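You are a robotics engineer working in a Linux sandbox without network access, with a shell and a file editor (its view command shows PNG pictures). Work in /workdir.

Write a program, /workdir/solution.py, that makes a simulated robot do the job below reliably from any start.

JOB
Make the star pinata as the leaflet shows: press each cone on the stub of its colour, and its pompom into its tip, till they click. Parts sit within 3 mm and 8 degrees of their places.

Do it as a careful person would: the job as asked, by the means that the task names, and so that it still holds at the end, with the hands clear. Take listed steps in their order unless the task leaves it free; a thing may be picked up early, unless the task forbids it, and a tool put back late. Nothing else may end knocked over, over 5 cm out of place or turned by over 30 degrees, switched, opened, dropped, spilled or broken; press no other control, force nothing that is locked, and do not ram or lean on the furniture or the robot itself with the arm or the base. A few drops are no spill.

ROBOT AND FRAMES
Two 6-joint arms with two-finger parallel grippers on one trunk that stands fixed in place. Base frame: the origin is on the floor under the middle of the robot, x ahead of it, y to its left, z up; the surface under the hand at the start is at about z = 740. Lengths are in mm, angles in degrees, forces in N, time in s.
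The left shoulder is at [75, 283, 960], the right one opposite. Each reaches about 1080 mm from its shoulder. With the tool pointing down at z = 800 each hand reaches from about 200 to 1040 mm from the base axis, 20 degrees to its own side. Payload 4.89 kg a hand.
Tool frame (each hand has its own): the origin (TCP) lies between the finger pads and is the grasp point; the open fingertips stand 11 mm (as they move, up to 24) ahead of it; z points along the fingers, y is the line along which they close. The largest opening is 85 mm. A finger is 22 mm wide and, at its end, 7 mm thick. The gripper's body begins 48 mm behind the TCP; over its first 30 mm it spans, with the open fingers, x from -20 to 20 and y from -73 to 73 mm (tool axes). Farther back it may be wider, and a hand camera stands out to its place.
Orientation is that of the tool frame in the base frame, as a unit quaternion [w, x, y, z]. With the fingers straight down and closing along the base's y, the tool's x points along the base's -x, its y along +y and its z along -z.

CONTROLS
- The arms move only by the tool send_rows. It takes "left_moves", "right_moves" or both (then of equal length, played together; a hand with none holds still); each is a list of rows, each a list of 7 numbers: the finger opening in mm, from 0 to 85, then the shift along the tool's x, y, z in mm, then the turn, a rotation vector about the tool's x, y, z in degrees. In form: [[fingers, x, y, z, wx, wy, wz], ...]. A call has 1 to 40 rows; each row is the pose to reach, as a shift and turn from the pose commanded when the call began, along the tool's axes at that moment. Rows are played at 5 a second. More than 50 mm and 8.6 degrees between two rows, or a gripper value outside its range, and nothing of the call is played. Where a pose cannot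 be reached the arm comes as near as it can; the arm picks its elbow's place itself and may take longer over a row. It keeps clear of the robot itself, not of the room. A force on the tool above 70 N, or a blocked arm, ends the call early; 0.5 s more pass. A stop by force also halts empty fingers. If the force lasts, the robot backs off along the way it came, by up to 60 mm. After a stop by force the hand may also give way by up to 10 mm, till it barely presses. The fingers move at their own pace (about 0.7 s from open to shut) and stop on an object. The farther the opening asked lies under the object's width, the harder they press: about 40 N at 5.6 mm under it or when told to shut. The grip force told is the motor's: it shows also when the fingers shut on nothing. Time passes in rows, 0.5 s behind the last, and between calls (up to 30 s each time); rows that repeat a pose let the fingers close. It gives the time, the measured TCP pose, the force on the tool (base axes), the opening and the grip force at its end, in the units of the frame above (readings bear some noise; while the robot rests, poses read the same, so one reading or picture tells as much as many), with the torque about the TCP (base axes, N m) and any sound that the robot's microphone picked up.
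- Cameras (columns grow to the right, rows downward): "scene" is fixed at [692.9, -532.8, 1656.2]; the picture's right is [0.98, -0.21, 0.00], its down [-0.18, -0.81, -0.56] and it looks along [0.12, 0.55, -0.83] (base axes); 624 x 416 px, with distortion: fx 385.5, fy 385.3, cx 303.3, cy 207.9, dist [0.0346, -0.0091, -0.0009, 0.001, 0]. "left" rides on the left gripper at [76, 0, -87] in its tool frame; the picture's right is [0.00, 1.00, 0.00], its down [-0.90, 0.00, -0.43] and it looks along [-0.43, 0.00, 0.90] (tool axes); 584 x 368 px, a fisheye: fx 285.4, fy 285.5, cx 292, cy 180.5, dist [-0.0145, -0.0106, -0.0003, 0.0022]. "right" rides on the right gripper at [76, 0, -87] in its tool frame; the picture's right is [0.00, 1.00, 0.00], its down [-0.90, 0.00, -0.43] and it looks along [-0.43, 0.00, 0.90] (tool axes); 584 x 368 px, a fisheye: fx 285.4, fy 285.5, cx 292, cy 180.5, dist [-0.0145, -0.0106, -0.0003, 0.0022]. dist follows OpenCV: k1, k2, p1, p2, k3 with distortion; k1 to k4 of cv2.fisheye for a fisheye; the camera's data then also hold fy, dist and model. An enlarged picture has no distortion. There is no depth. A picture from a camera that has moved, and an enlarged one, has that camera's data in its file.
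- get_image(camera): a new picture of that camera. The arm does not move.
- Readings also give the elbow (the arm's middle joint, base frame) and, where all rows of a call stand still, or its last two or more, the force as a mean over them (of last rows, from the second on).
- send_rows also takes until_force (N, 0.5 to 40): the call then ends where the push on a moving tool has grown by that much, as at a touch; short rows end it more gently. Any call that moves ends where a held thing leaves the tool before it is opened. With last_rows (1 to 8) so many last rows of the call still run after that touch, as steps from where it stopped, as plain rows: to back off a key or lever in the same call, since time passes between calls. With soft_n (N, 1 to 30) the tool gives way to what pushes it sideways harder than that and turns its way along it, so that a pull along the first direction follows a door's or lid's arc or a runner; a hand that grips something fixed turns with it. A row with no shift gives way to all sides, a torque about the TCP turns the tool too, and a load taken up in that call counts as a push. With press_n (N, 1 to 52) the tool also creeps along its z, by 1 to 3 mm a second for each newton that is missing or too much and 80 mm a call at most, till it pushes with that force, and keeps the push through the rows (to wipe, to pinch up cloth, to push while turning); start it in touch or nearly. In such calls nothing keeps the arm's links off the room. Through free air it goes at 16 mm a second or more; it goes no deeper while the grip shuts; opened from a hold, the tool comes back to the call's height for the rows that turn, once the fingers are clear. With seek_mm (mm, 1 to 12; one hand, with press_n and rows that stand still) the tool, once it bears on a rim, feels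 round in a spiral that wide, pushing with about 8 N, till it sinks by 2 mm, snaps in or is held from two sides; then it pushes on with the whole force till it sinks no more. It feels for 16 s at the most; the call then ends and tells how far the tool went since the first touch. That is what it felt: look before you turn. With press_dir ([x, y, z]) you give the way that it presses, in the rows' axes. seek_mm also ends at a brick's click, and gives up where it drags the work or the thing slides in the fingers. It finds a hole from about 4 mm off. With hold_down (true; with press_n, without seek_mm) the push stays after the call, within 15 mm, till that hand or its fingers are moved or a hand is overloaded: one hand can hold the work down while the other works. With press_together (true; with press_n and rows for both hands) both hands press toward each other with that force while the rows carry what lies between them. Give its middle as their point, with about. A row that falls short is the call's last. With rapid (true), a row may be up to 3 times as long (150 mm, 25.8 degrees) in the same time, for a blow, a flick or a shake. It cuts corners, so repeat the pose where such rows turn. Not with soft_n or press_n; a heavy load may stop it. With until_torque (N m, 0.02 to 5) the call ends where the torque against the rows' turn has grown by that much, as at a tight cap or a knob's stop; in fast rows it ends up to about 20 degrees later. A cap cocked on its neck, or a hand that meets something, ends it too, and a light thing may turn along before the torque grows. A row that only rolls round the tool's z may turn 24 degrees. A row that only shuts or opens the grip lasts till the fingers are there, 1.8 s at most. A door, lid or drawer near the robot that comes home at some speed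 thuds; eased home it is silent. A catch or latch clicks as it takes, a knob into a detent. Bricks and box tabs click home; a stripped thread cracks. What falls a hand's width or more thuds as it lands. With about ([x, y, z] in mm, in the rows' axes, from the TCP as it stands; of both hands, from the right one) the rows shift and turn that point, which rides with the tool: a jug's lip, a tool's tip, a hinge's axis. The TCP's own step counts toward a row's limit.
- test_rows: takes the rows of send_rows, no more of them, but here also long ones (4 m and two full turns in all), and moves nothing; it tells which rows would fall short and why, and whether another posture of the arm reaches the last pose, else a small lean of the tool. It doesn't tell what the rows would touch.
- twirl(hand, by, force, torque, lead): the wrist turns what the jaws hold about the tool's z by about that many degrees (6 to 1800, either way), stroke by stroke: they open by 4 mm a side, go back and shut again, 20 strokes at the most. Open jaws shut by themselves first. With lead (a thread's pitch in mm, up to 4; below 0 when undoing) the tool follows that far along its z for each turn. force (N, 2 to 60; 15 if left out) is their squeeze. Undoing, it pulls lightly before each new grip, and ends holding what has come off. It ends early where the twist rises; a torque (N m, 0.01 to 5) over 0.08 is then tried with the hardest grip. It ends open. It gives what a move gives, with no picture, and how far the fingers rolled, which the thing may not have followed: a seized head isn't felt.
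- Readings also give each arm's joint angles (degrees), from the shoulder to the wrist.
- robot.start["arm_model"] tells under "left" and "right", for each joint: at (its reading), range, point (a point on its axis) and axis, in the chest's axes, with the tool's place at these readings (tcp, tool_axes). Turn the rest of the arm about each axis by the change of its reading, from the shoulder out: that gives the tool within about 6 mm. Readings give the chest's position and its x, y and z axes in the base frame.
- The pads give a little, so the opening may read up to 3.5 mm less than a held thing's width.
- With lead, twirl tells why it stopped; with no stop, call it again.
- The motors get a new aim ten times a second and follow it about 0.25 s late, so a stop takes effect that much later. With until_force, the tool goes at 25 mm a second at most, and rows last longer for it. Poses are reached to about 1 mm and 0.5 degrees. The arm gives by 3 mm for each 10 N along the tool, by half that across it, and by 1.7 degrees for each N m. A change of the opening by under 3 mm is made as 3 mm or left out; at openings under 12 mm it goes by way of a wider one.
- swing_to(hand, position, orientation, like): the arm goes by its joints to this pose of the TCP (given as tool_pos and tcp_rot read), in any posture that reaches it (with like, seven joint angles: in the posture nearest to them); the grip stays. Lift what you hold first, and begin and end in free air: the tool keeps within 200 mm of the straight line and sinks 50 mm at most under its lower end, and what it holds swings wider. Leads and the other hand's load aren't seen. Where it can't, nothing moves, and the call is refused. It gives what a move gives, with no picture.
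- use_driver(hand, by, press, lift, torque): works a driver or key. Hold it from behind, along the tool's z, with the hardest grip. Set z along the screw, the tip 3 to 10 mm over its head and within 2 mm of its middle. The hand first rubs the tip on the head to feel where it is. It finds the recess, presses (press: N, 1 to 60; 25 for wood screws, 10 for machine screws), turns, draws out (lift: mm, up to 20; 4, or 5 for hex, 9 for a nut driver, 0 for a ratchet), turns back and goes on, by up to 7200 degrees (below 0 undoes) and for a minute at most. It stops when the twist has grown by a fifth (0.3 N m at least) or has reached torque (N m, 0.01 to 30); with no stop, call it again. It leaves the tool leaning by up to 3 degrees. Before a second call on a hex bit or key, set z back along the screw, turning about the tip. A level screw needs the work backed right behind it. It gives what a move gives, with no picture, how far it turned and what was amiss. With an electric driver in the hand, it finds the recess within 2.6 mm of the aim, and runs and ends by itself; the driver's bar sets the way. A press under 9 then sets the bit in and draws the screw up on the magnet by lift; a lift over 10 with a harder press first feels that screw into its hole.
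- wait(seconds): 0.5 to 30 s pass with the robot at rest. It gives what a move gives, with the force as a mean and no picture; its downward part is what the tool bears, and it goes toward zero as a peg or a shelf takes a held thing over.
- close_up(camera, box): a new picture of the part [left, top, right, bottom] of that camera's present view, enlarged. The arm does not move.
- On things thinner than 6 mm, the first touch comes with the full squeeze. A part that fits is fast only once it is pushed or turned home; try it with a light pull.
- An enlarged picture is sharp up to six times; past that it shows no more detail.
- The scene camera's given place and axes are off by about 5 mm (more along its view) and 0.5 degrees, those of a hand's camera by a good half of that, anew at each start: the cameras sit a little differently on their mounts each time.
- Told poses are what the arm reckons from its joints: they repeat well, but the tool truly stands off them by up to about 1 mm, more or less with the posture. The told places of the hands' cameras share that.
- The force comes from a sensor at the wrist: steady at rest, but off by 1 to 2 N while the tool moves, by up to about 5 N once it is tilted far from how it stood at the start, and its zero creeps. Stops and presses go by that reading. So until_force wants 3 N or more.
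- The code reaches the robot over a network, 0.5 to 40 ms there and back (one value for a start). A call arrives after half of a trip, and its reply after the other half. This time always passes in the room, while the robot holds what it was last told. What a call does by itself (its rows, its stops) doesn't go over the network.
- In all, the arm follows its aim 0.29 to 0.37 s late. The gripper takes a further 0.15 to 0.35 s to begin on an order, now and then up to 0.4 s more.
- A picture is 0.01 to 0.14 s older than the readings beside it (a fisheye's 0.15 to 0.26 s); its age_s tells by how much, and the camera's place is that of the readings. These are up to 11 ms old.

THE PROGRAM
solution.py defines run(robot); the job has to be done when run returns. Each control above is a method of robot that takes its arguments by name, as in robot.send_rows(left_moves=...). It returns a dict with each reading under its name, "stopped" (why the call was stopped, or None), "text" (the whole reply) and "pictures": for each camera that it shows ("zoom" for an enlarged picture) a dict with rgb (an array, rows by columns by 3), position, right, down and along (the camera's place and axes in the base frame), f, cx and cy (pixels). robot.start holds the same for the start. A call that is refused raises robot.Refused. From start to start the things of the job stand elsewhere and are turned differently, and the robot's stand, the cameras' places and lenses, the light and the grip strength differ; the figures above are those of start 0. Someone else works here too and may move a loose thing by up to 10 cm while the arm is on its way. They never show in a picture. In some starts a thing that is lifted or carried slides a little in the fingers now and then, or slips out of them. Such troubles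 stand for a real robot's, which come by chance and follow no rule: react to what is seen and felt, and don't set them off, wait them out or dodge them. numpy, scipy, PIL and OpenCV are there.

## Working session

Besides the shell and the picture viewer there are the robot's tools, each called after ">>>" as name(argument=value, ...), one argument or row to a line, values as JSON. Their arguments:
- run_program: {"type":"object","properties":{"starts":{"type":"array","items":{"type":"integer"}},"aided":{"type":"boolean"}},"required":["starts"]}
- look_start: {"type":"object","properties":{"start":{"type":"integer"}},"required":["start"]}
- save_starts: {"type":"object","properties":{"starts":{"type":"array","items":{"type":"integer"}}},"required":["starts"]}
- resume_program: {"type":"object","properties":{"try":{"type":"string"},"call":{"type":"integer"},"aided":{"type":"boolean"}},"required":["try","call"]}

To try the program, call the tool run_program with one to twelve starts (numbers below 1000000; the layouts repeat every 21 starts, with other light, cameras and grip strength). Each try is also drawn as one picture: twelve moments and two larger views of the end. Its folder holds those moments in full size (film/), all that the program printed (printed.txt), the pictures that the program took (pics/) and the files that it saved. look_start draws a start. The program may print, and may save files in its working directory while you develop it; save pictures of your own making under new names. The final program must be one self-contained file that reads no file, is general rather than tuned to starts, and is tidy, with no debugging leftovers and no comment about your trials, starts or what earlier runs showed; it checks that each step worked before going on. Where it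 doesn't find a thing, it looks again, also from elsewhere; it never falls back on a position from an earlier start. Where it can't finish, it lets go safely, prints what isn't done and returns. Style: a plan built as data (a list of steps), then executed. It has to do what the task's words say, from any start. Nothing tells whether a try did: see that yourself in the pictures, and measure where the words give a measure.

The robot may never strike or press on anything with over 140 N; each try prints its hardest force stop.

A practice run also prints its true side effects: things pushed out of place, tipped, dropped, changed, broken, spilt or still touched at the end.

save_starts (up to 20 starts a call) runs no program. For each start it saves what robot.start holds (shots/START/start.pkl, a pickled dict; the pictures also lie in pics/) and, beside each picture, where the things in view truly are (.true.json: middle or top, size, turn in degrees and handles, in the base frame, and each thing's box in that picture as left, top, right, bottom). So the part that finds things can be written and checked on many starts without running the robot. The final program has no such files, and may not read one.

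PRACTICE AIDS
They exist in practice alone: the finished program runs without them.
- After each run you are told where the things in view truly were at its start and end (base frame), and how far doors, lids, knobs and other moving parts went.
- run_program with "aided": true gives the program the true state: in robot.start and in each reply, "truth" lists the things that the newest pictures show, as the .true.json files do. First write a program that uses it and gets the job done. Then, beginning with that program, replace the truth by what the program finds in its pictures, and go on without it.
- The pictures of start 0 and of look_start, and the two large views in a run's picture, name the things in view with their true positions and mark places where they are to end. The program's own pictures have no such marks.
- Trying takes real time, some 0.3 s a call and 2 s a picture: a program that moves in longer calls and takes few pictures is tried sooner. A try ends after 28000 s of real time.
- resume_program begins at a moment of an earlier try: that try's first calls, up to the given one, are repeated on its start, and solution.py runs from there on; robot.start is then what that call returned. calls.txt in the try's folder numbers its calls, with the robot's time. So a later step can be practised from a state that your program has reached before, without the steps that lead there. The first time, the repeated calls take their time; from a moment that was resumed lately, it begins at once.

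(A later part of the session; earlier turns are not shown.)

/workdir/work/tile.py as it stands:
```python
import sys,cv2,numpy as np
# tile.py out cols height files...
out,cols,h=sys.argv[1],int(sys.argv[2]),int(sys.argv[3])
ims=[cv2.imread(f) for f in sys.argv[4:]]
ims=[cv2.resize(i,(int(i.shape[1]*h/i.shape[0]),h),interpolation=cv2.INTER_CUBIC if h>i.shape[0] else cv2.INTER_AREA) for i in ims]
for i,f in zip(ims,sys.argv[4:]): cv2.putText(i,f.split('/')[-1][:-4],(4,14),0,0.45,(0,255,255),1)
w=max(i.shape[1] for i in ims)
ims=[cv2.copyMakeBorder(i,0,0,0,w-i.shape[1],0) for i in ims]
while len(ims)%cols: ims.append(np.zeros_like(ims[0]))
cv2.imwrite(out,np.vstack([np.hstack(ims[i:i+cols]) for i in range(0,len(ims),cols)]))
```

```bash
cd /workdir; ls runs/014_start0/pics runs/014_start0/film; cat runs/014_start0/calls.txt | sed -n 60,75p; python work/tile.py work/t.png 2 560 runs/013_start0/pics/050_zoom.png runs/013_start0/pics/052_zoom.png $(ls runs/014_start0/pics/*zoom.png | tail -2)
```

```text
runs/014_start0/film:
00_0s.png
01_14s.png
02_28s.png
03_48s.png
04_62s.png
05_74s.png
06_85s.png
07_96s.png
08_107s.png
09_129s.png
10_144s.png
11_158s.png

runs/014_start0/pics:
116_zoom.json
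116_zoom.png
119_zoom.json
119_zoom.png
60 105.9 s send_rows
61 107.4 s wait
62 108.7 s send_rows
63 110.0 s send_rows
64 111.5 s wait
65 112.7 s send_rows
66 115.1 s send_rows
67 116.6 s wait
68 117.9 s send_rows
69 120.3 s send_rows
70 121.8 s wait
71 122.8 s send_rows
72 124.3 s send_rows
73 125.8 s wait
74 127.1 s send_rows
75 128.6 s send_rows
```

View /workdir/work/t.png

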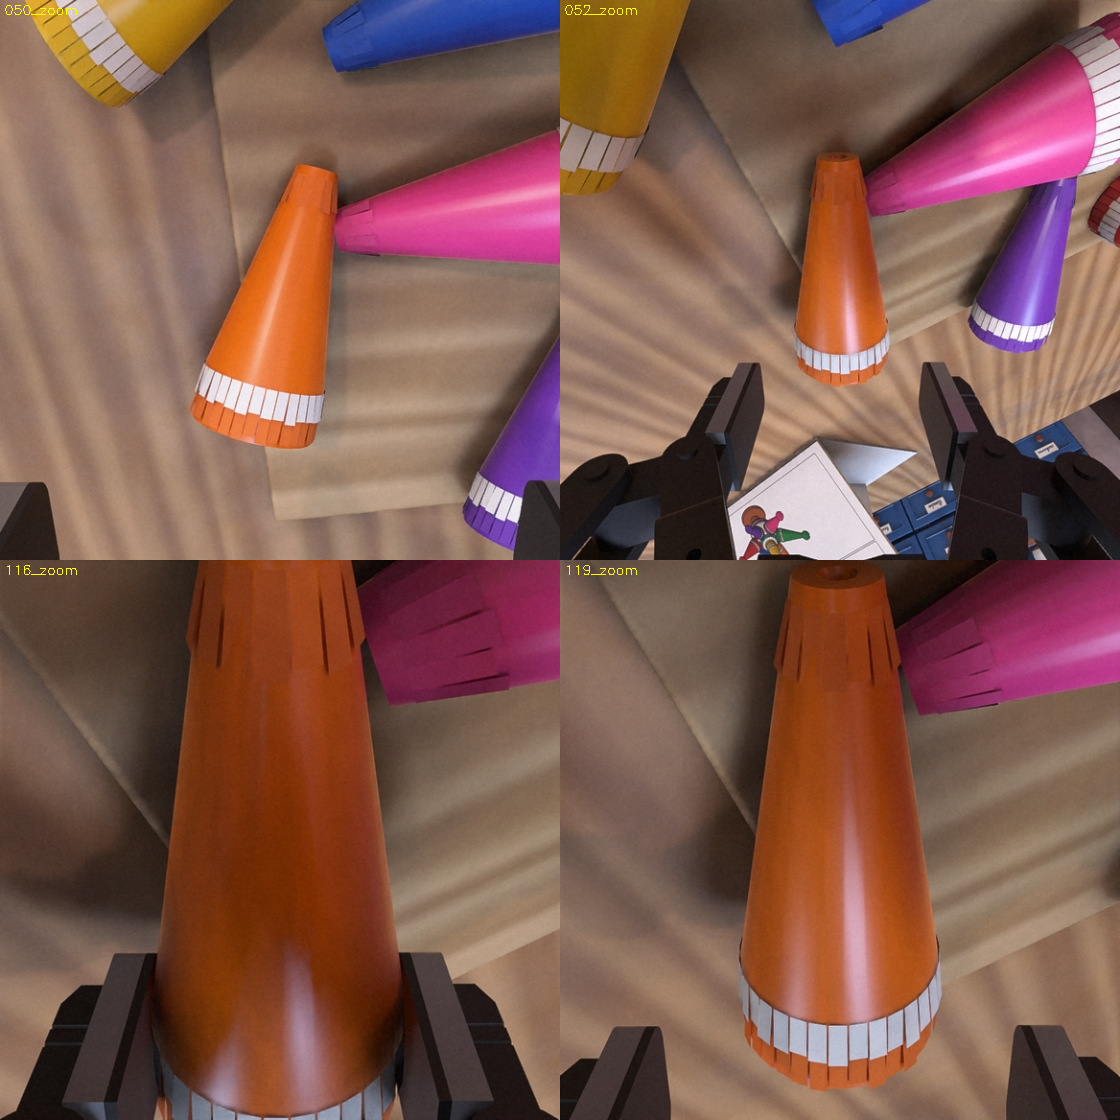

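```bash
cd /workdir; cat > solution.py <<'E'
def run(robot):
    def show(tag,r): print(tag,r['clock'],r['left_finger_gap'],r['left_gripper_force'],r['left_force'],r['left_tool_pos'],[l for l in r['text'].splitlines() if 'heard' in l])
    r=robot.send_rows(left_moves=[[g,0,0,0,0,0,0] for g in (55,52,48.5,45.2)]); show(45,r)
    for g in (42,39,36,33,20,0):
        r=robot.send_rows(left_moves=[[g,0,0,0,0,0,0]]); show(g,r)
        r=robot.wait(seconds=1); show('  ',r)
        robot.close_up(camera='left',box=[220,130,364,274])
E
```

```text
(no output)
```

>>> resume_program(
  try="013_start0",
  call=43,
)

```text
start 0: the program ran to its end; ended at 103 s after 19 calls; force stops 0; side effects: pinata cone orange broken; pinata cone orange is still touched; picture: runs/015_start0/film.png
truly, at the start (base frame, mm): papered pinata pot middle [779.0, 22.0, 812.0], turned -39.0 degrees; yellow cone middle [700.0, 303.0, 767.0], turned -158.0 degrees; red cone middle [880.0, 481.0, 795.0], turned -92.0 degrees; blue cone middle [721.0, 384.0, 765.0], turned 13.0 degrees; orange cone middle [809.0, 313.0, 765.0], turned -113.0 degrees; green cone middle [692.0, 510.0, 765.0], turned 97.0 degrees; pink cone middle [787.0, 380.0, 765.0], turned 2.0 degrees; purple cone middle [870.0, 407.0, 765.0], turned -115.0 degrees; yellow pompom middle [735.0, -210.0, 768.0], turned -90.0 degrees; red pompom middle [800.0, -145.0, 768.0], turned -90.0 degrees; blue pompom middle [865.0, -145.0, 768.0], turned -90.0 degrees; orange pompom middle [683.0, -166.0, 749.0], turned 69.0 degrees; green pompom middle [758.0, -338.0, 750.0], turned -19.0 degrees; pink pompom middle [670.0, -310.0, 750.0], turned -125.0 degrees; purple pompom middle [911.0, -279.0, 749.0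], turned 60.0 degrees; pompom board middle [800.0, -210.0, 751.0], turned -90.0 degrees
truly, at the end (base frame, mm): papered pinata pot middle [750.0, 19.0, 812.0], turned -9.0 degrees; yellow cone middle [700.0, 303.0, 767.0], turned -158.0 degrees; red cone middle [880.0, 481.0, 795.0], turned -92.0 degrees; blue cone middle [721.0, 384.0, 765.0], turned 13.0 degrees; orange cone middle [809.0, 312.0, 765.0], turned -113.0 degrees; green cone middle [692.0, 510.0, 765.0], turned 97.0 degrees; pink cone middle [787.0, 380.0, 765.0], turned 2.0 degrees; purple cone middle [870.0, 407.0, 765.0], turned -115.0 degrees; yellow pompom middle [735.0, -210.0, 768.0], turned -90.0 degrees; red pompom middle [800.0, -145.0, 768.0], turned -90.0 degrees; blue pompom middle [865.0, -145.0, 768.0], turned -90.0 degrees; orange pompom middle [683.0, -166.0, 749.0], turned 69.0 degrees; green pompom middle [758.0, -338.0, 750.0], turned -19.0 degrees; pink pompom middle [670.0, -310.0, 750.0], turned -125.0 degrees; purple pompom middle [911.0, -279.0, 749.0], turned 60.0 degrees; cone board middle [802.0, 407.0, 744.0], turned -92.0 degrees
45 84.4 45.3 0.0 [0.7, -1.4, -2.5] [827.6, 297.9, 785.3] []
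42 86.0 42.9 2.2 [0.0, -1.6, -2.2] [827.6, 297.9, 785.4] []
   87.5 42.9 1.0 [0.3, -1.6, -1.9] [827.5, 297.9, 785.4] []
39 89.3 42.0 16.3 [0.3, -1.7, -2.1] [827.5, 297.9, 785.5] []
   90.8 42.0 16.5 [0.3, -1.5, -2.2] [827.5, 297.9, 785.5] []
36 92.5 39.6 17.2 [0.4, -1.0, -2.3] [827.4, 297.8, 785.6] ['heard: crack']
   94.0 39.6 17.6 [0.2, -1.1, -2.2] [827.4, 297.8, 785.6] []
33 96.0 38.1 23.7 [0.6, -1.4, -2.4] [827.3, 297.8, 785.7] []
   97.5 38.1 23.3 [0.4, -1.6, -1.9] [827.3, 297.8, 785.7] []
20 99.1 36.3 33.7 [0.1, -1.6, -1.8] [827.3, 297.8, 785.8] []
   100.6 36.3 34.4 [0.5, -1.6, -1.9] [827.3, 297.8, 785.8] []
0 101.5 36.3 33.8 [0.1, -1.3, -1.9] [827.3, 297.8, 785.8] []
   103.0 36.3 34.0 [-0.1, -1.4, -2.1] [827.3, 297.8, 785.8] []
```

```bash
cd /workdir; cat > solution.py <<'E'
def run(robot):
    def show(tag,r):
        h=[l for l in r['text'].splitlines() if 'heard' in l]
        print(tag,r['clock'],r['left_finger_gap'],r['left_gripper_force'],h); return h
    r=robot.send_rows(left_moves=[[g,0,0,0,0,0,0] for g in (55,52,48.5,45.2)]); show(45,r)
    for g in (41,40.5,40,39.5,39,38.5,38,37.5,37,36.5,36):
        r=robot.send_rows(left_moves=[[g+6.4,0,0,0,0,0,0]]); show(' o',r)
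        r=robot.send_rows(left_moves=[[g+3.2,0,0,0,0,0,0]]); show(' h',r)
        r=robot.send_rows(left_moves=[[g,0,0,0,0,0,0]])
        if show(g,r): break
E
```

```text
(no output)
```

>>> resume_program(
  try="013_start0",
  call=43,
)

```text
start 0: the program ran to its end; ended at 134 s after 34 calls; force stops 0; side effects: pinata cone orange is still touched; picture: runs/016_start0/film.png
truly, at the start (base frame, mm): papered pinata pot middle [779.0, 22.0, 812.0], turned -39.0 degrees; yellow cone middle [700.0, 303.0, 767.0], turned -158.0 degrees; red cone middle [880.0, 481.0, 795.0], turned -92.0 degrees; blue cone middle [721.0, 384.0, 765.0], turned 13.0 degrees; orange cone middle [809.0, 313.0, 765.0], turned -113.0 degrees; green cone middle [692.0, 510.0, 765.0], turned 97.0 degrees; pink cone middle [787.0, 380.0, 765.0], turned 2.0 degrees; purple cone middle [870.0, 407.0, 765.0], turned -115.0 degrees; yellow pompom middle [735.0, -210.0, 768.0], turned -90.0 degrees; red pompom middle [800.0, -145.0, 768.0], turned -90.0 degrees; blue pompom middle [865.0, -145.0, 768.0], turned -90.0 degrees; orange pompom middle [683.0, -166.0, 749.0], turned 69.0 degrees; green pompom middle [758.0, -338.0, 750.0], turned -19.0 degrees; pink pompom middle [670.0, -310.0, 750.0], turned -125.0 degrees; purple pompom middle [911.0, -279.0, 749.0], turned 60.0 degrees; pompom board middle [800.0, -210.0, 751.0], turned -90.0 degrees
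truly, at the end (base frame, mm): papered pinata pot middle [750.0, 19.0, 812.0], turned -9.0 degrees; yellow cone middle [700.0, 303.0, 766.0], turned -158.0 degrees; red cone middle [880.0, 481.0, 795.0], turned -92.0 degrees; blue cone middle [721.0, 384.0, 765.0], turned 13.0 degrees; orange cone middle [808.0, 312.0, 765.0], turned -113.0 degrees; green cone middle [692.0, 510.0, 765.0], turned 97.0 degrees; pink cone middle [787.0, 380.0, 765.0], turned 2.0 degrees; purple cone middle [870.0, 407.0, 765.0], turned -115.0 degrees; yellow pompom middle [735.0, -210.0, 768.0], turned -90.0 degrees; red pompom middle [800.0, -145.0, 768.0], turned -90.0 degrees; blue pompom middle [865.0, -145.0, 768.0], turned -90.0 degrees; orange pompom middle [683.0, -166.0, 749.0], turned 69.0 degrees; green pompom middle [758.0, -338.0, 750.0], turned -19.0 degrees; pink pompom middle [670.0, -310.0, 750.0], turned -125.0 degrees; purple pompom middle [911.0, -279.0, 749.0], turned 60.0 degrees; cone board middle [802.0, 407.0, 744.0], turned -92.0 degrees
45 84.4 45.3 0.0 []
 o 86.0 48.0 0.1 []
 h 87.5 44.1 0.2 []
41 89.0 42.3 7.9 []
 o 90.3 46.8 0.1 []
 h 91.9 44.1 0.0 []
40.5 93.4 42.3 9.3 []
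 o 94.5 46.8 0.1 []
 h 96.0 44.1 0.1 []
40 97.6 42.3 10.8 []
 o 98.6 45.6 0.1 []
 h 100.2 42.9 0.3 []
39.5 101.4 42.0 14.4 []
 o 103.2 45.6 0.1 []
 h 104.7 42.9 1.0 []
39 106.0 42.0 17.9 []
 o 107.5 45.3 0.1 []
 h 109.1 42.9 1.6 []
38.5 111.0 42.0 17.8 []
 o 112.6 44.4 0.2 []
 h 114.4 51.3 0.0 []
38 115.2 39.9 10.6 []
 o 116.5 43.5 0.0 []
 h 118.1 40.5 0.0 []
37.5 119.8 39.9 14.6 []
 o 121.1 43.2 0.1 []
 h 122.6 40.5 0.9 []
37 124.5 39.6 15.5 []
 o 126.1 43.2 0.1 []
 h 127.6 40.5 0.7 []
36.5 129.6 39.6 18.4 []
 o 131.1 42.0 0.0 []
 h 132.7 40.5 3.9 []
36 134.4 39.6 19.7 []
```

```bash
cd /workdir; python work/tile.py work/t.png 3 520 $(ls runs/015_start0/pics/*zoom.png | tail -6)
```

```text
(no output)
```

View /workdir/work/t.png

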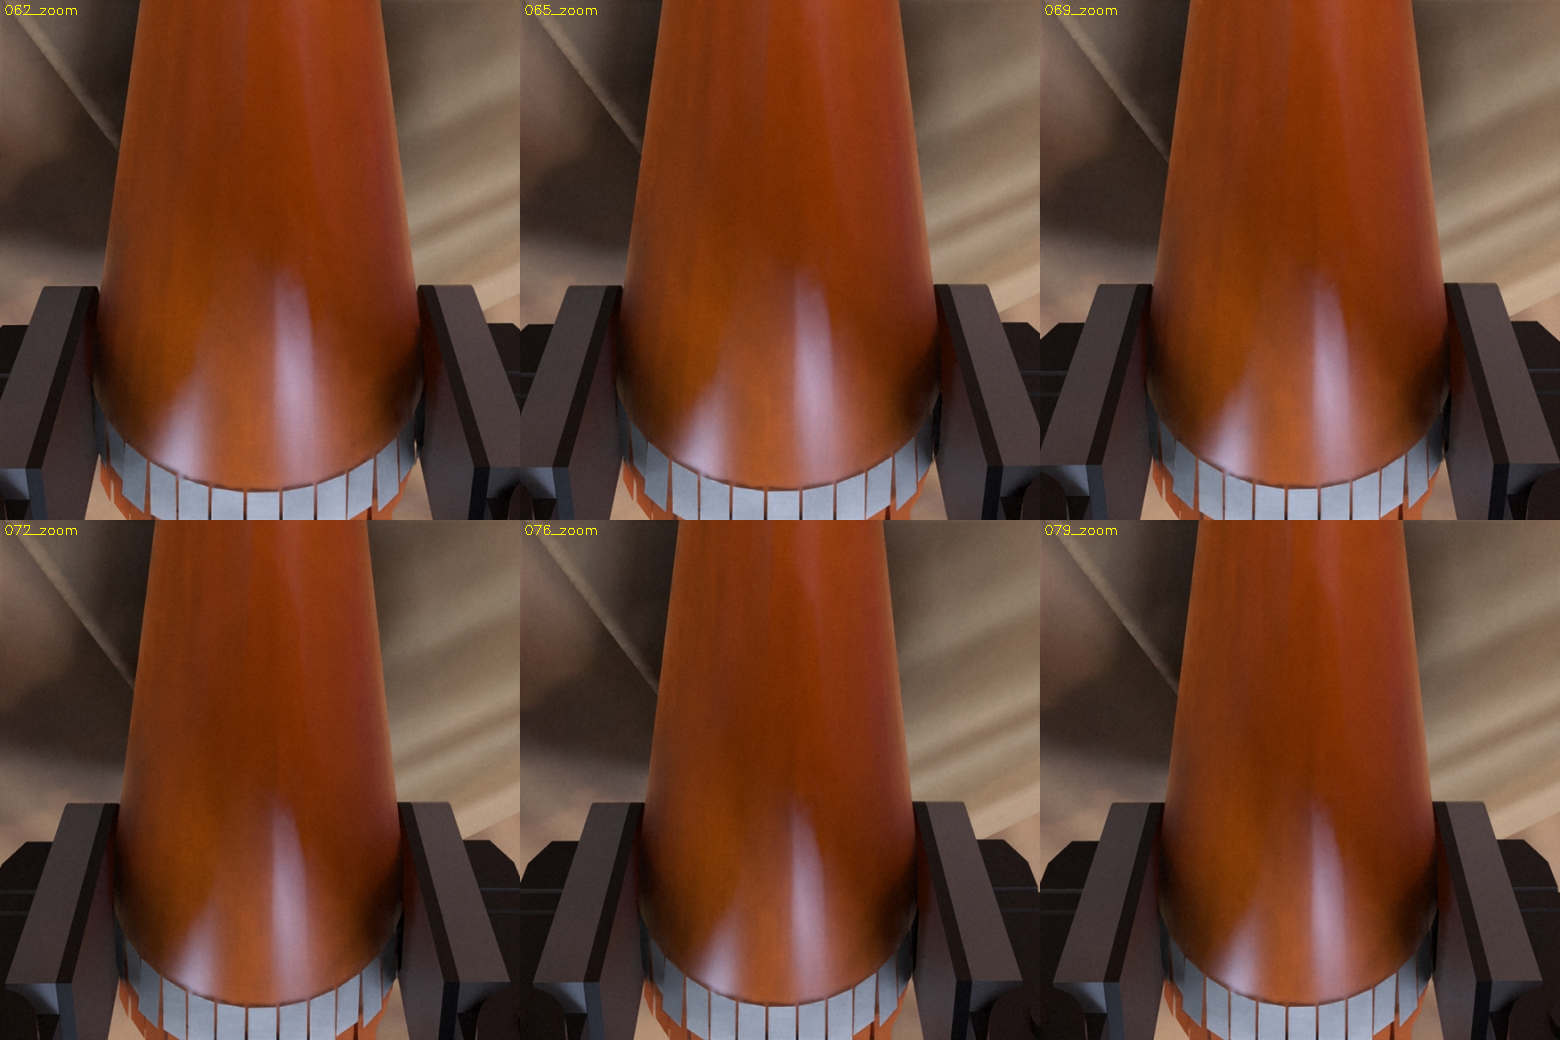

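```bash
cd /workdir; ls; wc -l src/*; cat build.sh; cat src/10_head.py
```

```text
build.sh
pics
runs
shots
solution.py
src
start0
work
  208 src/10_head.py
  325 src/20_space.py
  213 src/30_view.py
  303 src/40_find.py
  321 src/50_plan.py
  516 src/60_work.py
 1886 total
#!/bin/bash
# build.sh            -> final solution.py
# build.sh dev [state.pkl|-] [steps python list] [attempts] -> with logging / resume
cd /workdir; cat src/*.py > solution.py
if [ "$1" = dev ]; then
  cat work/dev_tail.py >> solution.py
  if [ -n "$2" ] && [ "$2" != - ]; then python -c "
import sys,base64,zlib,pickle
b=open('$2','rb').read(); print('RESUME = %r'%base64.b64encode(zlib.compress(b))); print('resume at call',pickle.loads(b)['n'],file=sys.stderr)" >> solution.py; fi
  [ -n "$3" ] && [ "$3" != - ] && echo "STEPS = $3" >> solution.py
  [ -n "$4" ] && echo "ATTEMPTS = $4" >> solution.py
fi
python -m pyflakes solution.py 2>/dev/null; python -c "compile(open('/workdir/solution.py').read(),'s','exec')"; wc -l solution.py
"""Builds the star pinata.

The pot is turned so that one stub after the other faces the working hand. That hand
sets the part on loosely, guided by both hand cameras; then the other hand holds the pot
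and the part is pressed till it clicks.  Lengths are in mm, angles in degrees.
"""
import copy
import itertools
import math
from collections import namedtuple

import cv2
import numpy as np
from scipy.optimize import least_squares
from scipy.spatial.transform import Rotation

# The leaflet's steps, in its order.
PLAN = [
    ("survey",),
    ("calibrate",),
    ("station", "cone"),
    ("fit", "cone", "orange"),
    ("fit", "cone", "blue"),
    ("fit", "cone", "green"),
    ("fit", "cone", "red"),
    ("fit", "cone", "purple"),
    ("fit", "cone", "pink"),
    ("fit", "cone", "yellow"),
    ("station", "pompom"),
    ("fit", "pompom", "orange"),
    ("fit", "pompom", "blue"),
    ("fit", "pompom", "red"),
    ("fit", "pompom", "purple"),
    ("fit", "pompom", "pink"),
    ("fit", "pompom", "green"),
    ("fit", "pompom", "yellow"),
    ("inspect",),
]

# Hue, its tolerance and the least saturation of each colour.
COLOURS = {
    "orange": (21, 11, 0.64),
    "blue": (224, 17, 0.38),
    "red": (-1, 11, 0.54),
    "purple": (271, 21, 0.32),
    "pink": (-29, 16, 0.42),
    "green": (135, 28, 0.30),
    "yellow": (48, 12, 0.56),
}
RING = ["orange", "blue", "red", "purple", "pink", "green"]  # clockwise from above
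TOP = "yellow"

# The kit. Profiles are (place along the axis, radius); a stub's count from the pot's middle.
TABLE = 740.0
POT_HEIGHT, POT_RADIUS, STUB_RISE = 90.0, 55.0, 25.2
FLANGE = [(50.6, 23.4), (58.1, 23.4)]
PLUG = [(58.1, 18.0), (68.6, 18.0), (75.1, 14.1)]
CONE = [(0.0, 22.1), (15.0, 21.9), (91.8, 7.2)]
BALL, FRINGE, BALL_FLAT, PEG_END, PEG_RADIUS = 13.5, 15.0, 12.2, 27.2, 2.4
BOARDS = {"cone": (220.0, 9.0), "pompom": (190.0, 22.0)}  # side and thickness
LEAFLET = (420.0, 297.0, 30.0)  # width, height and lean
SEAT = {"cone": FLANGE[1][0], "pompom": FLANGE[1][0] + CONE[-1][0] + BALL_FLAT}
OVERLAP = {"cone": PLUG[-1][0] - PLUG[0][0], "pompom": PEG_END - BALL_FLAT}

PARTS = [(kind, colour) for kind in ("cone", "pompom") for colour in COLOURS]

# The work.
ATTEMPTS = 5  # at each step
SURVEYS = [[(730, 130), (730, 400)], [(810, 250), (620, 280)], [(650, 0), (660, 580)]]  # places to look down from
CALIBRATION = [(0, 58, 360, 0), (-40, 50, 250, -50), (0, 42, 230, 0), (40, 55, 280, 60)]  # azimuth, rise, distance, roll
PUSHES = (22.0, 30.0, 40.0)  # forces that are tried in turn till a part clicks
APPROACH, LIFT, RELEASE = 45.0, 40.0, 11.0  # way in to a grasp, way up from it, opening to let go
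STANDOFF, VIEWING = 14.0, 80.0  # a part's first stop before its joint, opening for a free view
SERVING, HOLDING = 112.0, 187.0  # azimuths, towards the worker, of the served stub and of the holder's camera

UP = np.array([0.0, 0.0, 1.0])


class Trouble(Exception):
    """A step did not go as planned."""


# ------------------------------------------------------------------ geometry

class Pose(namedtuple("Pose", "p R")):
    """A place and three axes (the columns of R)."""

    @property
    def z(self):
        return self.R[:, 2]

    def apply(self, points):
        return np.asarray(points, float) @ self.R.T + self.p

    def times(self, other):
        return Pose(self.apply(other.p), self.R @ other.R)

    def inverse(self):
        return Pose(-self.p @ self.R, self.R.T)

    def shifted(self, by):
        return Pose(self.p + by, self.R)

    def backed(self, by):
        return self.shifted(-by * self.z)


def norm(v):
    return math.sqrt(np.dot(v, v))


def unit(v):
    return np.asarray(v, float) / max(norm(v), 1e-9)


def cross(a, b):
    return np.array([a[1] * b[2] - a[2] * b[1], a[2] * b[0] - a[0] * b[2], a[0] * b[1] - a[1] * b[0]])


def wrap(degrees):
    return (degrees + 180.0) % 360.0 - 180.0


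def heading(azimuth, rise=0.0):
    a, e = math.radians(azimuth), math.radians(rise)
    return np.array([math.cos(a) * math.cos(e), math.sin(a) * math.cos(e), math.sin(e)])


def azimuth_of(v):
    return math.degrees(math.atan2(v[1], v[0]))


def angle(a, b):
    return math.degrees(math.atan2(norm(cross(a, b)), float(np.dot(a, b))))


def spin(vector):
    """Rotation matrix of a rotation vector in degrees."""
    return cv2.Rodrigues(np.radians(np.asarray(vector, float)))[0]


def spin_of(R):
    return Rotation.from_matrix(R).as_rotvec(degrees=True)


def swing(a, b):
    """Rotation vector of the least turn that takes direction a to b."""
    return unit(cross(a, b)) * angle(a, b)


def frame(z, x=None):
    """Axes with the given z, and x as near to the given one as can be."""
    z = unit(z)
    if x is None or norm(cross(z, x)) < 1e-4:
        x = np.eye(3)[np.argmin(np.abs(z))]
    x = unit(x - z * np.dot(x, z))
    return np.column_stack([x, cross(z, x), z])


def revolve(profile, count=40):
    turn = np.linspace(0, 2 * np.pi, count, endpoint=False)
    return np.vstack([np.c_[r * np.cos(turn), r * np.sin(turn), np.full(count, s)] for s, r in profile])


def sphere(count):
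    """Evenly spread unit vectors."""
    z, turn = np.linspace(-1, 1, 2 * count + 1)[1::2], np.arange(count) * math.pi * (3 - math.sqrt(5))
    return np.c_[np.sqrt(1 - z * z) * np.cos(turn), np.sqrt(1 - z * z) * np.sin(turn), z]


def cone_radius(s):
    return float(np.interp(s, *zip(*CONE)))


def pot_pose(x, y, yaw, z=TABLE + POT_HEIGHT):
    """The pot stands upright; its x axis points to the first stub of the ring."""
    return Pose(np.array([x, y, z], float), spin([0, 0, yaw]))


def stub_pose(colour, out=0.0):
    """A frame on a stub's axis, in the pot's frame; z points outward."""
    axis = UP if colour == TOP else heading(-60 * RING.index(colour), STUB_RISE)
    return Pose(axis * out, frame(axis, UP))


BALL_PROFILE = [(FRINGE * math.sin(t), FRINGE * math.cos(t)) for t in np.linspace(-0.95, 1.3, 14)]
PEG_PROFILE = [(-PEG_END, 1.3), (4.0 - PEG_END, PEG_RADIUS), (-BALL_FLAT, PEG_RADIUS)]
DIRECTIONS = sphere(6000)
OUTLINE = {"cone": revolve(CONE), "pompom": revolve(BALL_PROFILE, 28), "peg": revolve(PEG_PROFILE, 20),
           "ball": sphere(400) * FRINGE}


def part_pieces(part):
    """Convex pieces (points, colour) of a part; a peg has no colour of its own."""
    kind, colour = part
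    return [(OUTLINE[kind], colour)] + [(OUTLINE["peg"], None)] * (kind == "pompom")


def pot_pieces(fitted):
    """Convex coloured pieces (points, colour) of the pot with the parts that it bears."""
    pieces = []
    for colour in COLOURS:
        pieces.append((stub_pose(colour).apply(revolve(FLANGE)), colour))
        if ("cone", colour) not in fitted:
            pieces.append((stub_pose(colour).apply(revolve(PLUG)), colour))
    for kind, colour in fitted:
        pieces.append((stub_pose(colour, SEAT[kind]).apply(OUTLINE[kind]), colour))
    return pieces
```

```bash
cd /workdir; cat src/20_space.py
```

```text
# ------------------------------------------------------------------ free space

class Solids:
    """Obstacles as tapered rods, balls and boxes, standing on the table."""

    def __init__(self, floor=TABLE):
        self.floor = floor
        self.rods, self.balls, self.boxes = [], [], []

    def add_profile(self, pose, profile):
        for (s0, r0), (s1, r1) in zip(profile, profile[1:]):
            self.rods.append(np.r_[pose.p + s0 * pose.z, pose.z, s1 - s0, r0, r1])

    def add_part(self, kind, pose):
        if kind == "cone":
            self.add_profile(pose, CONE)
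        else:
            self.balls.append(np.r_[pose.p, BALL])
            self.add_profile(pose, [(-PEG_END, PEG_RADIUS), (0.0, PEG_RADIUS)])

    def add_pot(self, pose, fitted):
        self.balls.append(np.r_[pose.p, POT_RADIUS])
        self.add_profile(pose, [(-POT_HEIGHT, POT_RADIUS), (8 - POT_HEIGHT, POT_RADIUS), (-50.0, 22.0)])
        for colour in COLOURS:
            stub = pose.times(stub_pose(colour))
            self.add_profile(stub, FLANGE)
            if ("cone", colour) not in fitted:
                self.add_profile(stub, PLUG)
        for kind, colour in fitted:
            self.add_part(kind, pose.times(stub_pose(colour, SEAT[kind])))

    def distance(self, points):
        """Distance of each point from the nearest solid (negative inside)."""
        least = points[:, 2] - self.floor
        square = (points ** 2).sum(1)[:, None]
        if self.rods:
            rod = np.array(self.rods)
            base, axis, length, r0, r1 = rod[:, :3], rod[:, 3:6], rod[:, 6], rod[:, 7], rod[:, 8]
            s = points @ axis.T - (base * axis).sum(1)
            off = np.sqrt(np.maximum(square - 2 * points @ base.T + (base ** 2).sum(1) - s * s, 0))
            slope = (r1 - r0) / length
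            side = (off - r0 - slope * np.clip(s, 0, length)) / np.hypot(1, slope)
            end = np.maximum(-s, s - length)
            gap = np.where((side > 0) & (end > 0), np.hypot(side, end), np.maximum(side, end))
            least = np.minimum(least, gap.min(1))
        if self.balls:
            ball = np.array(self.balls)
            far = np.sqrt(np.maximum(square - 2 * points @ ball[:, :3].T + (ball[:, :3] ** 2).sum(1), 0))
            least = np.minimum(least, (far - ball[:, 3]).min(1))
        for pose, half in self.boxes:
            q = np.abs((points - pose.p) @ pose.R) - half
            least = np.minimum(least, np.linalg.norm(np.maximum(q, 0), axis=1) + np.minimum(q.max(1), 0))
        return least

    def clearance(self, balls):
        """The least gap between the solids and balls given as rows (x, y, z, radius)."""
        group = np.arange(len(balls)) // 12  # only groups whose first ball is near enough are measured in full
        lead = balls[::12]
        near = self.distance(lead[:, :3])
        offset = balls[:, :3] - lead[group, :3]
        close = balls[near[group] - np.sqrt((offset * offset).sum(1)) - balls[:, 3] <= (near - lead[:, 3]).min() + 1e-6]
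        return float((self.distance(close[:, :3]) - close[:, 3]).min())


def fingertip(gap):
    """How far the fingertips stand ahead of the tool's origin."""
    return float(np.interp(gap, [0, 25, 40, 50, 65, 85], [24.6, 24.5, 23.2, 21.6, 18.3, 11.5]))


def finger_boxes(gap):
    """The fingers' boxes in the tool frame, as (low corner, high corner, point spacing)."""
    tip, g = fingertip(gap), gap / 2
    one = [((-11, g, tip - 38), (11, g + 7, tip), 3.7),
           ((-9, g + 7, tip - 38), (9, g + 13.5, tip - 6), 8),
           ((-19, g - 1, tip - 58), (19, g + 14, tip - 38), 11),
           ((-14, g + 14, tip - 62), (14, g + 34, tip - 42), 11),
           ((-19, g + 10, -92), (19, 67 + gap / 14, tip - 62), 16)]
    return one + [((lo[0], -hi[1], lo[2]), (hi[0], -lo[1], hi[2]), step) for lo, hi, step in one]


BODY_BOXES = [((-20, -42, -102), (20, 42, -47), 14),
              ((-55, -19, -121), (-30, 19, -82), 14),
              ((64, -21, -116), (99, 21, -81), 14),
              ((36, -10, -126), (70, 10, -104), 20)]
_hand_balls = {}


def hand_balls(gap):
    """The hand's surface in the tool frame; all but the pads keep a few mm more room."""
    gap = round(gap)
    if gap not in _hand_balls:
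        rows = [[0, 0, -back, 41] for back in range(140, 240, 20)]
        rows += [[*point, 4] for point in revolve([(-102, 37.5), (-118, 37.5)], 16)]
        for lo, hi, step in finger_boxes(gap) + BODY_BOXES:
            ticks = [np.linspace(a, b, math.ceil((b - a) / step) + 1) for a, b in zip(lo, hi)]
            grid = np.array(list(itertools.product(*ticks)))
            skin = grid[(np.isclose(grid, lo) | np.isclose(grid, hi)).any(1)]
            rows += [[*point, 0 if step < 10 else step / 4] for point in skin]
        _hand_balls[gap] = np.array(rows, float)
    return _hand_balls[gap]


# The hand in a few large balls, as the other arm has to reckon with it.
HAND_BULK = np.array([[0, y, z, r] for y, z, r in [(0, 0, 26), (-35, 0, 26), (35, 0, 26), (-45, -40, 36), (45, -40, 36),
                                                   (-45, -80, 36), (45, -80, 36), (0, -60, 36), (0, -110, 56),
                                                   (0, -160, 44), (0, -200, 44)]] + [[80, 0, -98, 32]], float)


def placed(balls, pose):
    return np.c_[pose.apply(balls[:, :3]), balls[:, 3]]


def part_balls(kind):
    """A part's shape as balls in its own frame."""
    if kind == "cone":
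        return np.c_[revolve([(s, cone_radius(s)) for s in np.linspace(0, CONE[-1][0], 9)], 12), np.zeros(108)]
    return np.array([[0, 0, 0, BALL]] + [[0, 0, -s, PEG_RADIUS] for s in (15, 19, 22, 25)], float)


# ------------------------------------------------------------------ arms

def eased(count):
    """Shares of a way, at most 1 / count apart, that begin and end slowly."""
    pace = np.ones(count) if count < 3 else np.r_[0.3, 0.7, np.ones(count - 2), 0.7, 0.3]
    return np.cumsum(pace) / pace.sum()


class Arm:
    """Closed-form kinematics of one arm, measured from the model that the robot gives."""

    LIMITS = np.array([[-120, 120], [-70, 104], [15, 156], [-55, 262], [22, 158], [-168, 168]], float)
    SPACING = np.array([np.roll([1 - t, t, 0, 0, 0, 0, 0], first) for first, count in ((0, 8), (2, 4), (4, 4), (6, 1))
                        for t in np.linspace(0, 1, count)])

    def __init__(self, start, side):
        model = start["arm_model"][side]
        chest = np.array(start["chest position"], float)
        point = np.array(model["point"], float) + chest
        axis = np.array(model["axis"], float)
        self.side = 1.0 if side == "left" else -1.0
        self.base = point[0]
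        self.upper = norm(cross(point[3] - point[1], axis[1]))
        self.fore = norm(cross(point[4] - point[3], axis[1]))
        self.elbow_offset = (point[3] - point[0]) @ axis[1]
        self.offset = (point[5] - point[0]) @ axis[1]
        self.wrist = abs((point[6] - point[5]) @ axis[5])
        self.tool = abs((np.array(model["tcp"]) + chest - point[5]) @ np.array(model["tool_axes"][2]))

    def plane(self, p, z):
        """The last wrist joint, the arm plane's azimuth and normal, and the middle wrist axis."""
        last = p - self.tool * z
        d = last - self.base
        azimuth = azimuth_of(d) - math.degrees(math.asin(self.offset / max(math.hypot(d[0], d[1]), 200.0)))
        across = heading(azimuth + 90)
        return last, azimuth, across, unit(cross(z, across))

    def roll(self, pose):
        link = self.plane(pose.p, pose.z)[3]
        return math.degrees(math.atan2(link @ pose.R[:, 1], -link @ pose.R[:, 0]))

    def rolled(self, p, z, roll):
        """The tool pose at p along z with the last joint at the given angle."""
        return Pose(p, frame(z, spin(z * roll) @ -self.plane(p, z)[3]))

    def joints(self, pose):
        """The joint angles at a tool pose, or None if the arm is too short or too long for it."""
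        last, azimuth, across, link = self.plane(pose.p, pose.z)
        ahead, middle = heading(azimuth), last - self.wrist * link - self.base
        x, h = middle @ ahead, middle[2]
        c = (x * x + h * h - self.upper ** 2 - self.fore ** 2) / (2 * self.upper * self.fore)
        if abs(c) > 1 or norm((last - self.base)[:2]) < 220:
            return None
        bend = math.acos(c)
        lift = math.atan2(x, h) - math.atan2(self.fore * math.sin(bend), self.upper + self.fore * c)
        pitch = (math.degrees(lift + bend + math.atan2(link[2], link @ ahead)) + 76) % 360 - 76
        roll = math.atan2(link @ pose.R[:, 1], -link @ pose.R[:, 0])
        return np.array([azimuth, math.degrees(lift), math.degrees(bend), pitch, angle(pose.z, across), math.degrees(roll)])

    def reaches(self, pose, slack=0.0):
        joints = self.joints(pose)
        return joints is not None and bool((np.abs(joints - np.clip(joints, *self.LIMITS.T)) <= slack).all())

    def links(self, pose):
        """The forearm and the wrist as balls."""
        last, azimuth, across, link = self.plane(pose.p, pose.z)
        joints, middle = self.joints(pose), last - self.wrist * link
        elbow = self.base + self.elbow_offset * across + self.upper * heading(azimuth, 30 if joints is None else 90 - joints[1])
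        first = middle + (self.elbow_offset - self.offset) * across
        ends = np.array([elbow, first, first + 20 * self.side * across, middle, middle - 20 * link, last, last - 20 * pose.z])
        return np.c_[self.SPACING @ ends, np.full(len(self.SPACING), 49.0)]

    def path(self, a, b, step=30.0, turn=7.0):
        """Poses from a to b: the tool goes straight and its last joint turns evenly."""
        tilt, roll_a, roll_b = swing(a.z, b.z), self.roll(a), self.roll(b)

        def at(t):
            return self.rolled(a.p + t * (b.p - a.p), spin(tilt * t) @ a.z, roll_a + t * (roll_b - roll_a))

        probe = [at(t) for t in np.linspace(0, 1, 7)]
        fastest = 6 * max(norm(spin_of(u.R.T @ v.R)) for u, v in zip(probe, probe[1:]))
        count = max(1, math.ceil(max(norm(b.p - a.p) / step, fastest / turn)))
        return at, count


class Hand:
    """One hand: its readings, its moves and its camera."""

    def __init__(self, rig, side):
        self.rig, self.side = rig, side
        self.arm = Arm(rig.robot.start, side)
        self.opening = min(85.0, self.gap)
        self.lens = rig.robot.start["pictures"][side]
        self.mount = self.pose.inverse().times(camera_pose(self.lens))
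        self.mount_error = np.zeros(6)
        self.load = None  # the held part and its pose in the tool frame

    def reading(self, name):
        return self.rig.state[f"{self.side}_{name}"]

    @property
    def pose(self):
        w, x, y, z = self.reading("tcp_rot")
        return Pose(np.array(self.reading("tool_pos"), float), Rotation.from_quat([x, y, z, w]).as_matrix())

    @property
    def gap(self):
        return float(self.reading("finger_gap"))

    def balls(self, pose, gap, load=None):
        """Hand, arm and load as balls with the tool at a pose within reach."""
        rows = [placed(hand_balls(gap), pose), self.arm.links(pose)]
        if load:
            (kind, _), held = load
            rows.append(placed(part_balls(kind), pose.times(held)))
        return np.vstack(rows)

    def bulk(self):
        return np.vstack([placed(HAND_BULK, self.pose), self.arm.links(self.pose)])

    def play(self, poses, **options):
        """Sends the poses as rows; tells whether all were played."""
        for first in range(0, len(poses), 40):
            back = self.pose.inverse()
            steps = [back.times(pose) for pose in poses[first:first + 40]]
            rows = [[float(v) for v in (self.opening, *step.p, *spin_of(step.R))] for step in steps]
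            if self.rig.call("send_rows", **{self.side + "_moves": rows}, **options)["stopped"]:
                return False
        return True

    def move(self, *goals, step=42.0, turn=7.5, settle=1, **options):
        """Goes straight from pose to pose, easing in and out; tells whether nothing stopped it."""
        poses = []
        for start, goal in zip((self.pose,) + goals, goals):
            at, count = self.arm.path(start, goal, step, turn)
            poses += map(at, eased(count) if step > 8 else np.arange(1, count + 1) / count)
        while poses:
            # A call's rows stay well under half a turn from its start.
            turned = [norm(spin_of(self.pose.R.T @ pose.R)) > 150 for pose in poses[:38]] + [True]
            batch, poses = poses[:turned.index(True)], poses[turned.index(True):]
            if not self.play(batch + batch[-1:] * settle, **options):
                return False
            if norm(self.pose.p - batch[-1].p) > 25:
                raise Trouble(f"the {self.side} arm fell short")
        return True

    def set_gap(self, opening):
        self.opening = float(opening)
        self.play([self.pose] * 2)

    def push(self, direction):
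        """Presses along a direction, harder each time, till something clicks; tells whether it did."""
        clicks = self.rig.clicks
        for force in PUSHES:
            way = [float(v) for v in direction @ self.pose.R]
            self.play([self.pose] * 6, press_n=force, press_dir=way)
            if self.rig.clicks > clicks:
                return True
        return False

    def aim(self, target, direction, distance, x_hint, above=6.0):
        """The tool pose whose camera sees the target from that direction, clear of the fingers."""
        sight = frame(-unit(direction), x_hint)
        ray = self.mount.R @ np.array([0, -math.sin(math.radians(above)), math.cos(math.radians(above))])
        R = sight @ frame(ray, np.array([1.0, 0, 0])).T
        return Pose(target + distance * unit(direction) - R @ self.mount.p, R)

    def look(self, target=None, half=None):
        """An enlarged picture of the ball about the target, or of the whole middle of the view."""
        height, width = self.lens["rgb"].shape[:2]
        if target is None:
            u, v, size = self.lens["cx"], height / 2, height / 2
        else:
            ray = self.pose.times(self.mount).inverse().apply(target)
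            u, v = self.lens["f"] * math.radians(angle(ray, UP)) * unit(ray[:2]) + [self.lens["cx"], self.lens["cy"]]
            size = np.clip(self.lens["f"] * half / norm(ray), 30, height / 2)
        u, v = np.clip(u, size, width - size), np.clip(v, size, height - size)
        box = [int(u - size), int(v - size), int(u + size), int(v + size)]
        picture = self.rig.call("close_up", camera=self.side, box=box)["pictures"]["zoom"]
        view = View(picture, self.side, self.mount_error)
        for hand in self.rig.hands.values():
            view.hide(hand.pose, finger_boxes(hand.gap) + BODY_BOXES[:1 if hand is self else 4], target)
        return view


class Rig:
    """The robot, its latest readings and what its microphone has picked up."""

    def __init__(self, robot):
        self.robot, self.state, self.clicks = robot, dict(robot.start), 0
        self.hands = {side: Hand(self, side) for side in ("left", "right")}

    def call(self, name, **arguments):
        try:
            reply = getattr(self.robot, name)(**arguments)
        except self.robot.Refused as refusal:
            raise Trouble(f"{name} was refused: {refusal}") from refusal
        self.state.update(reply)
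        heard = " ".join(line for line in reply["text"].splitlines() if line.startswith("heard"))
        self.clicks += "snap" in heard or "click" in heard
        return reply

    def other(self, hand):
        return self.hands["right" if hand.side == "left" else "left"]
```

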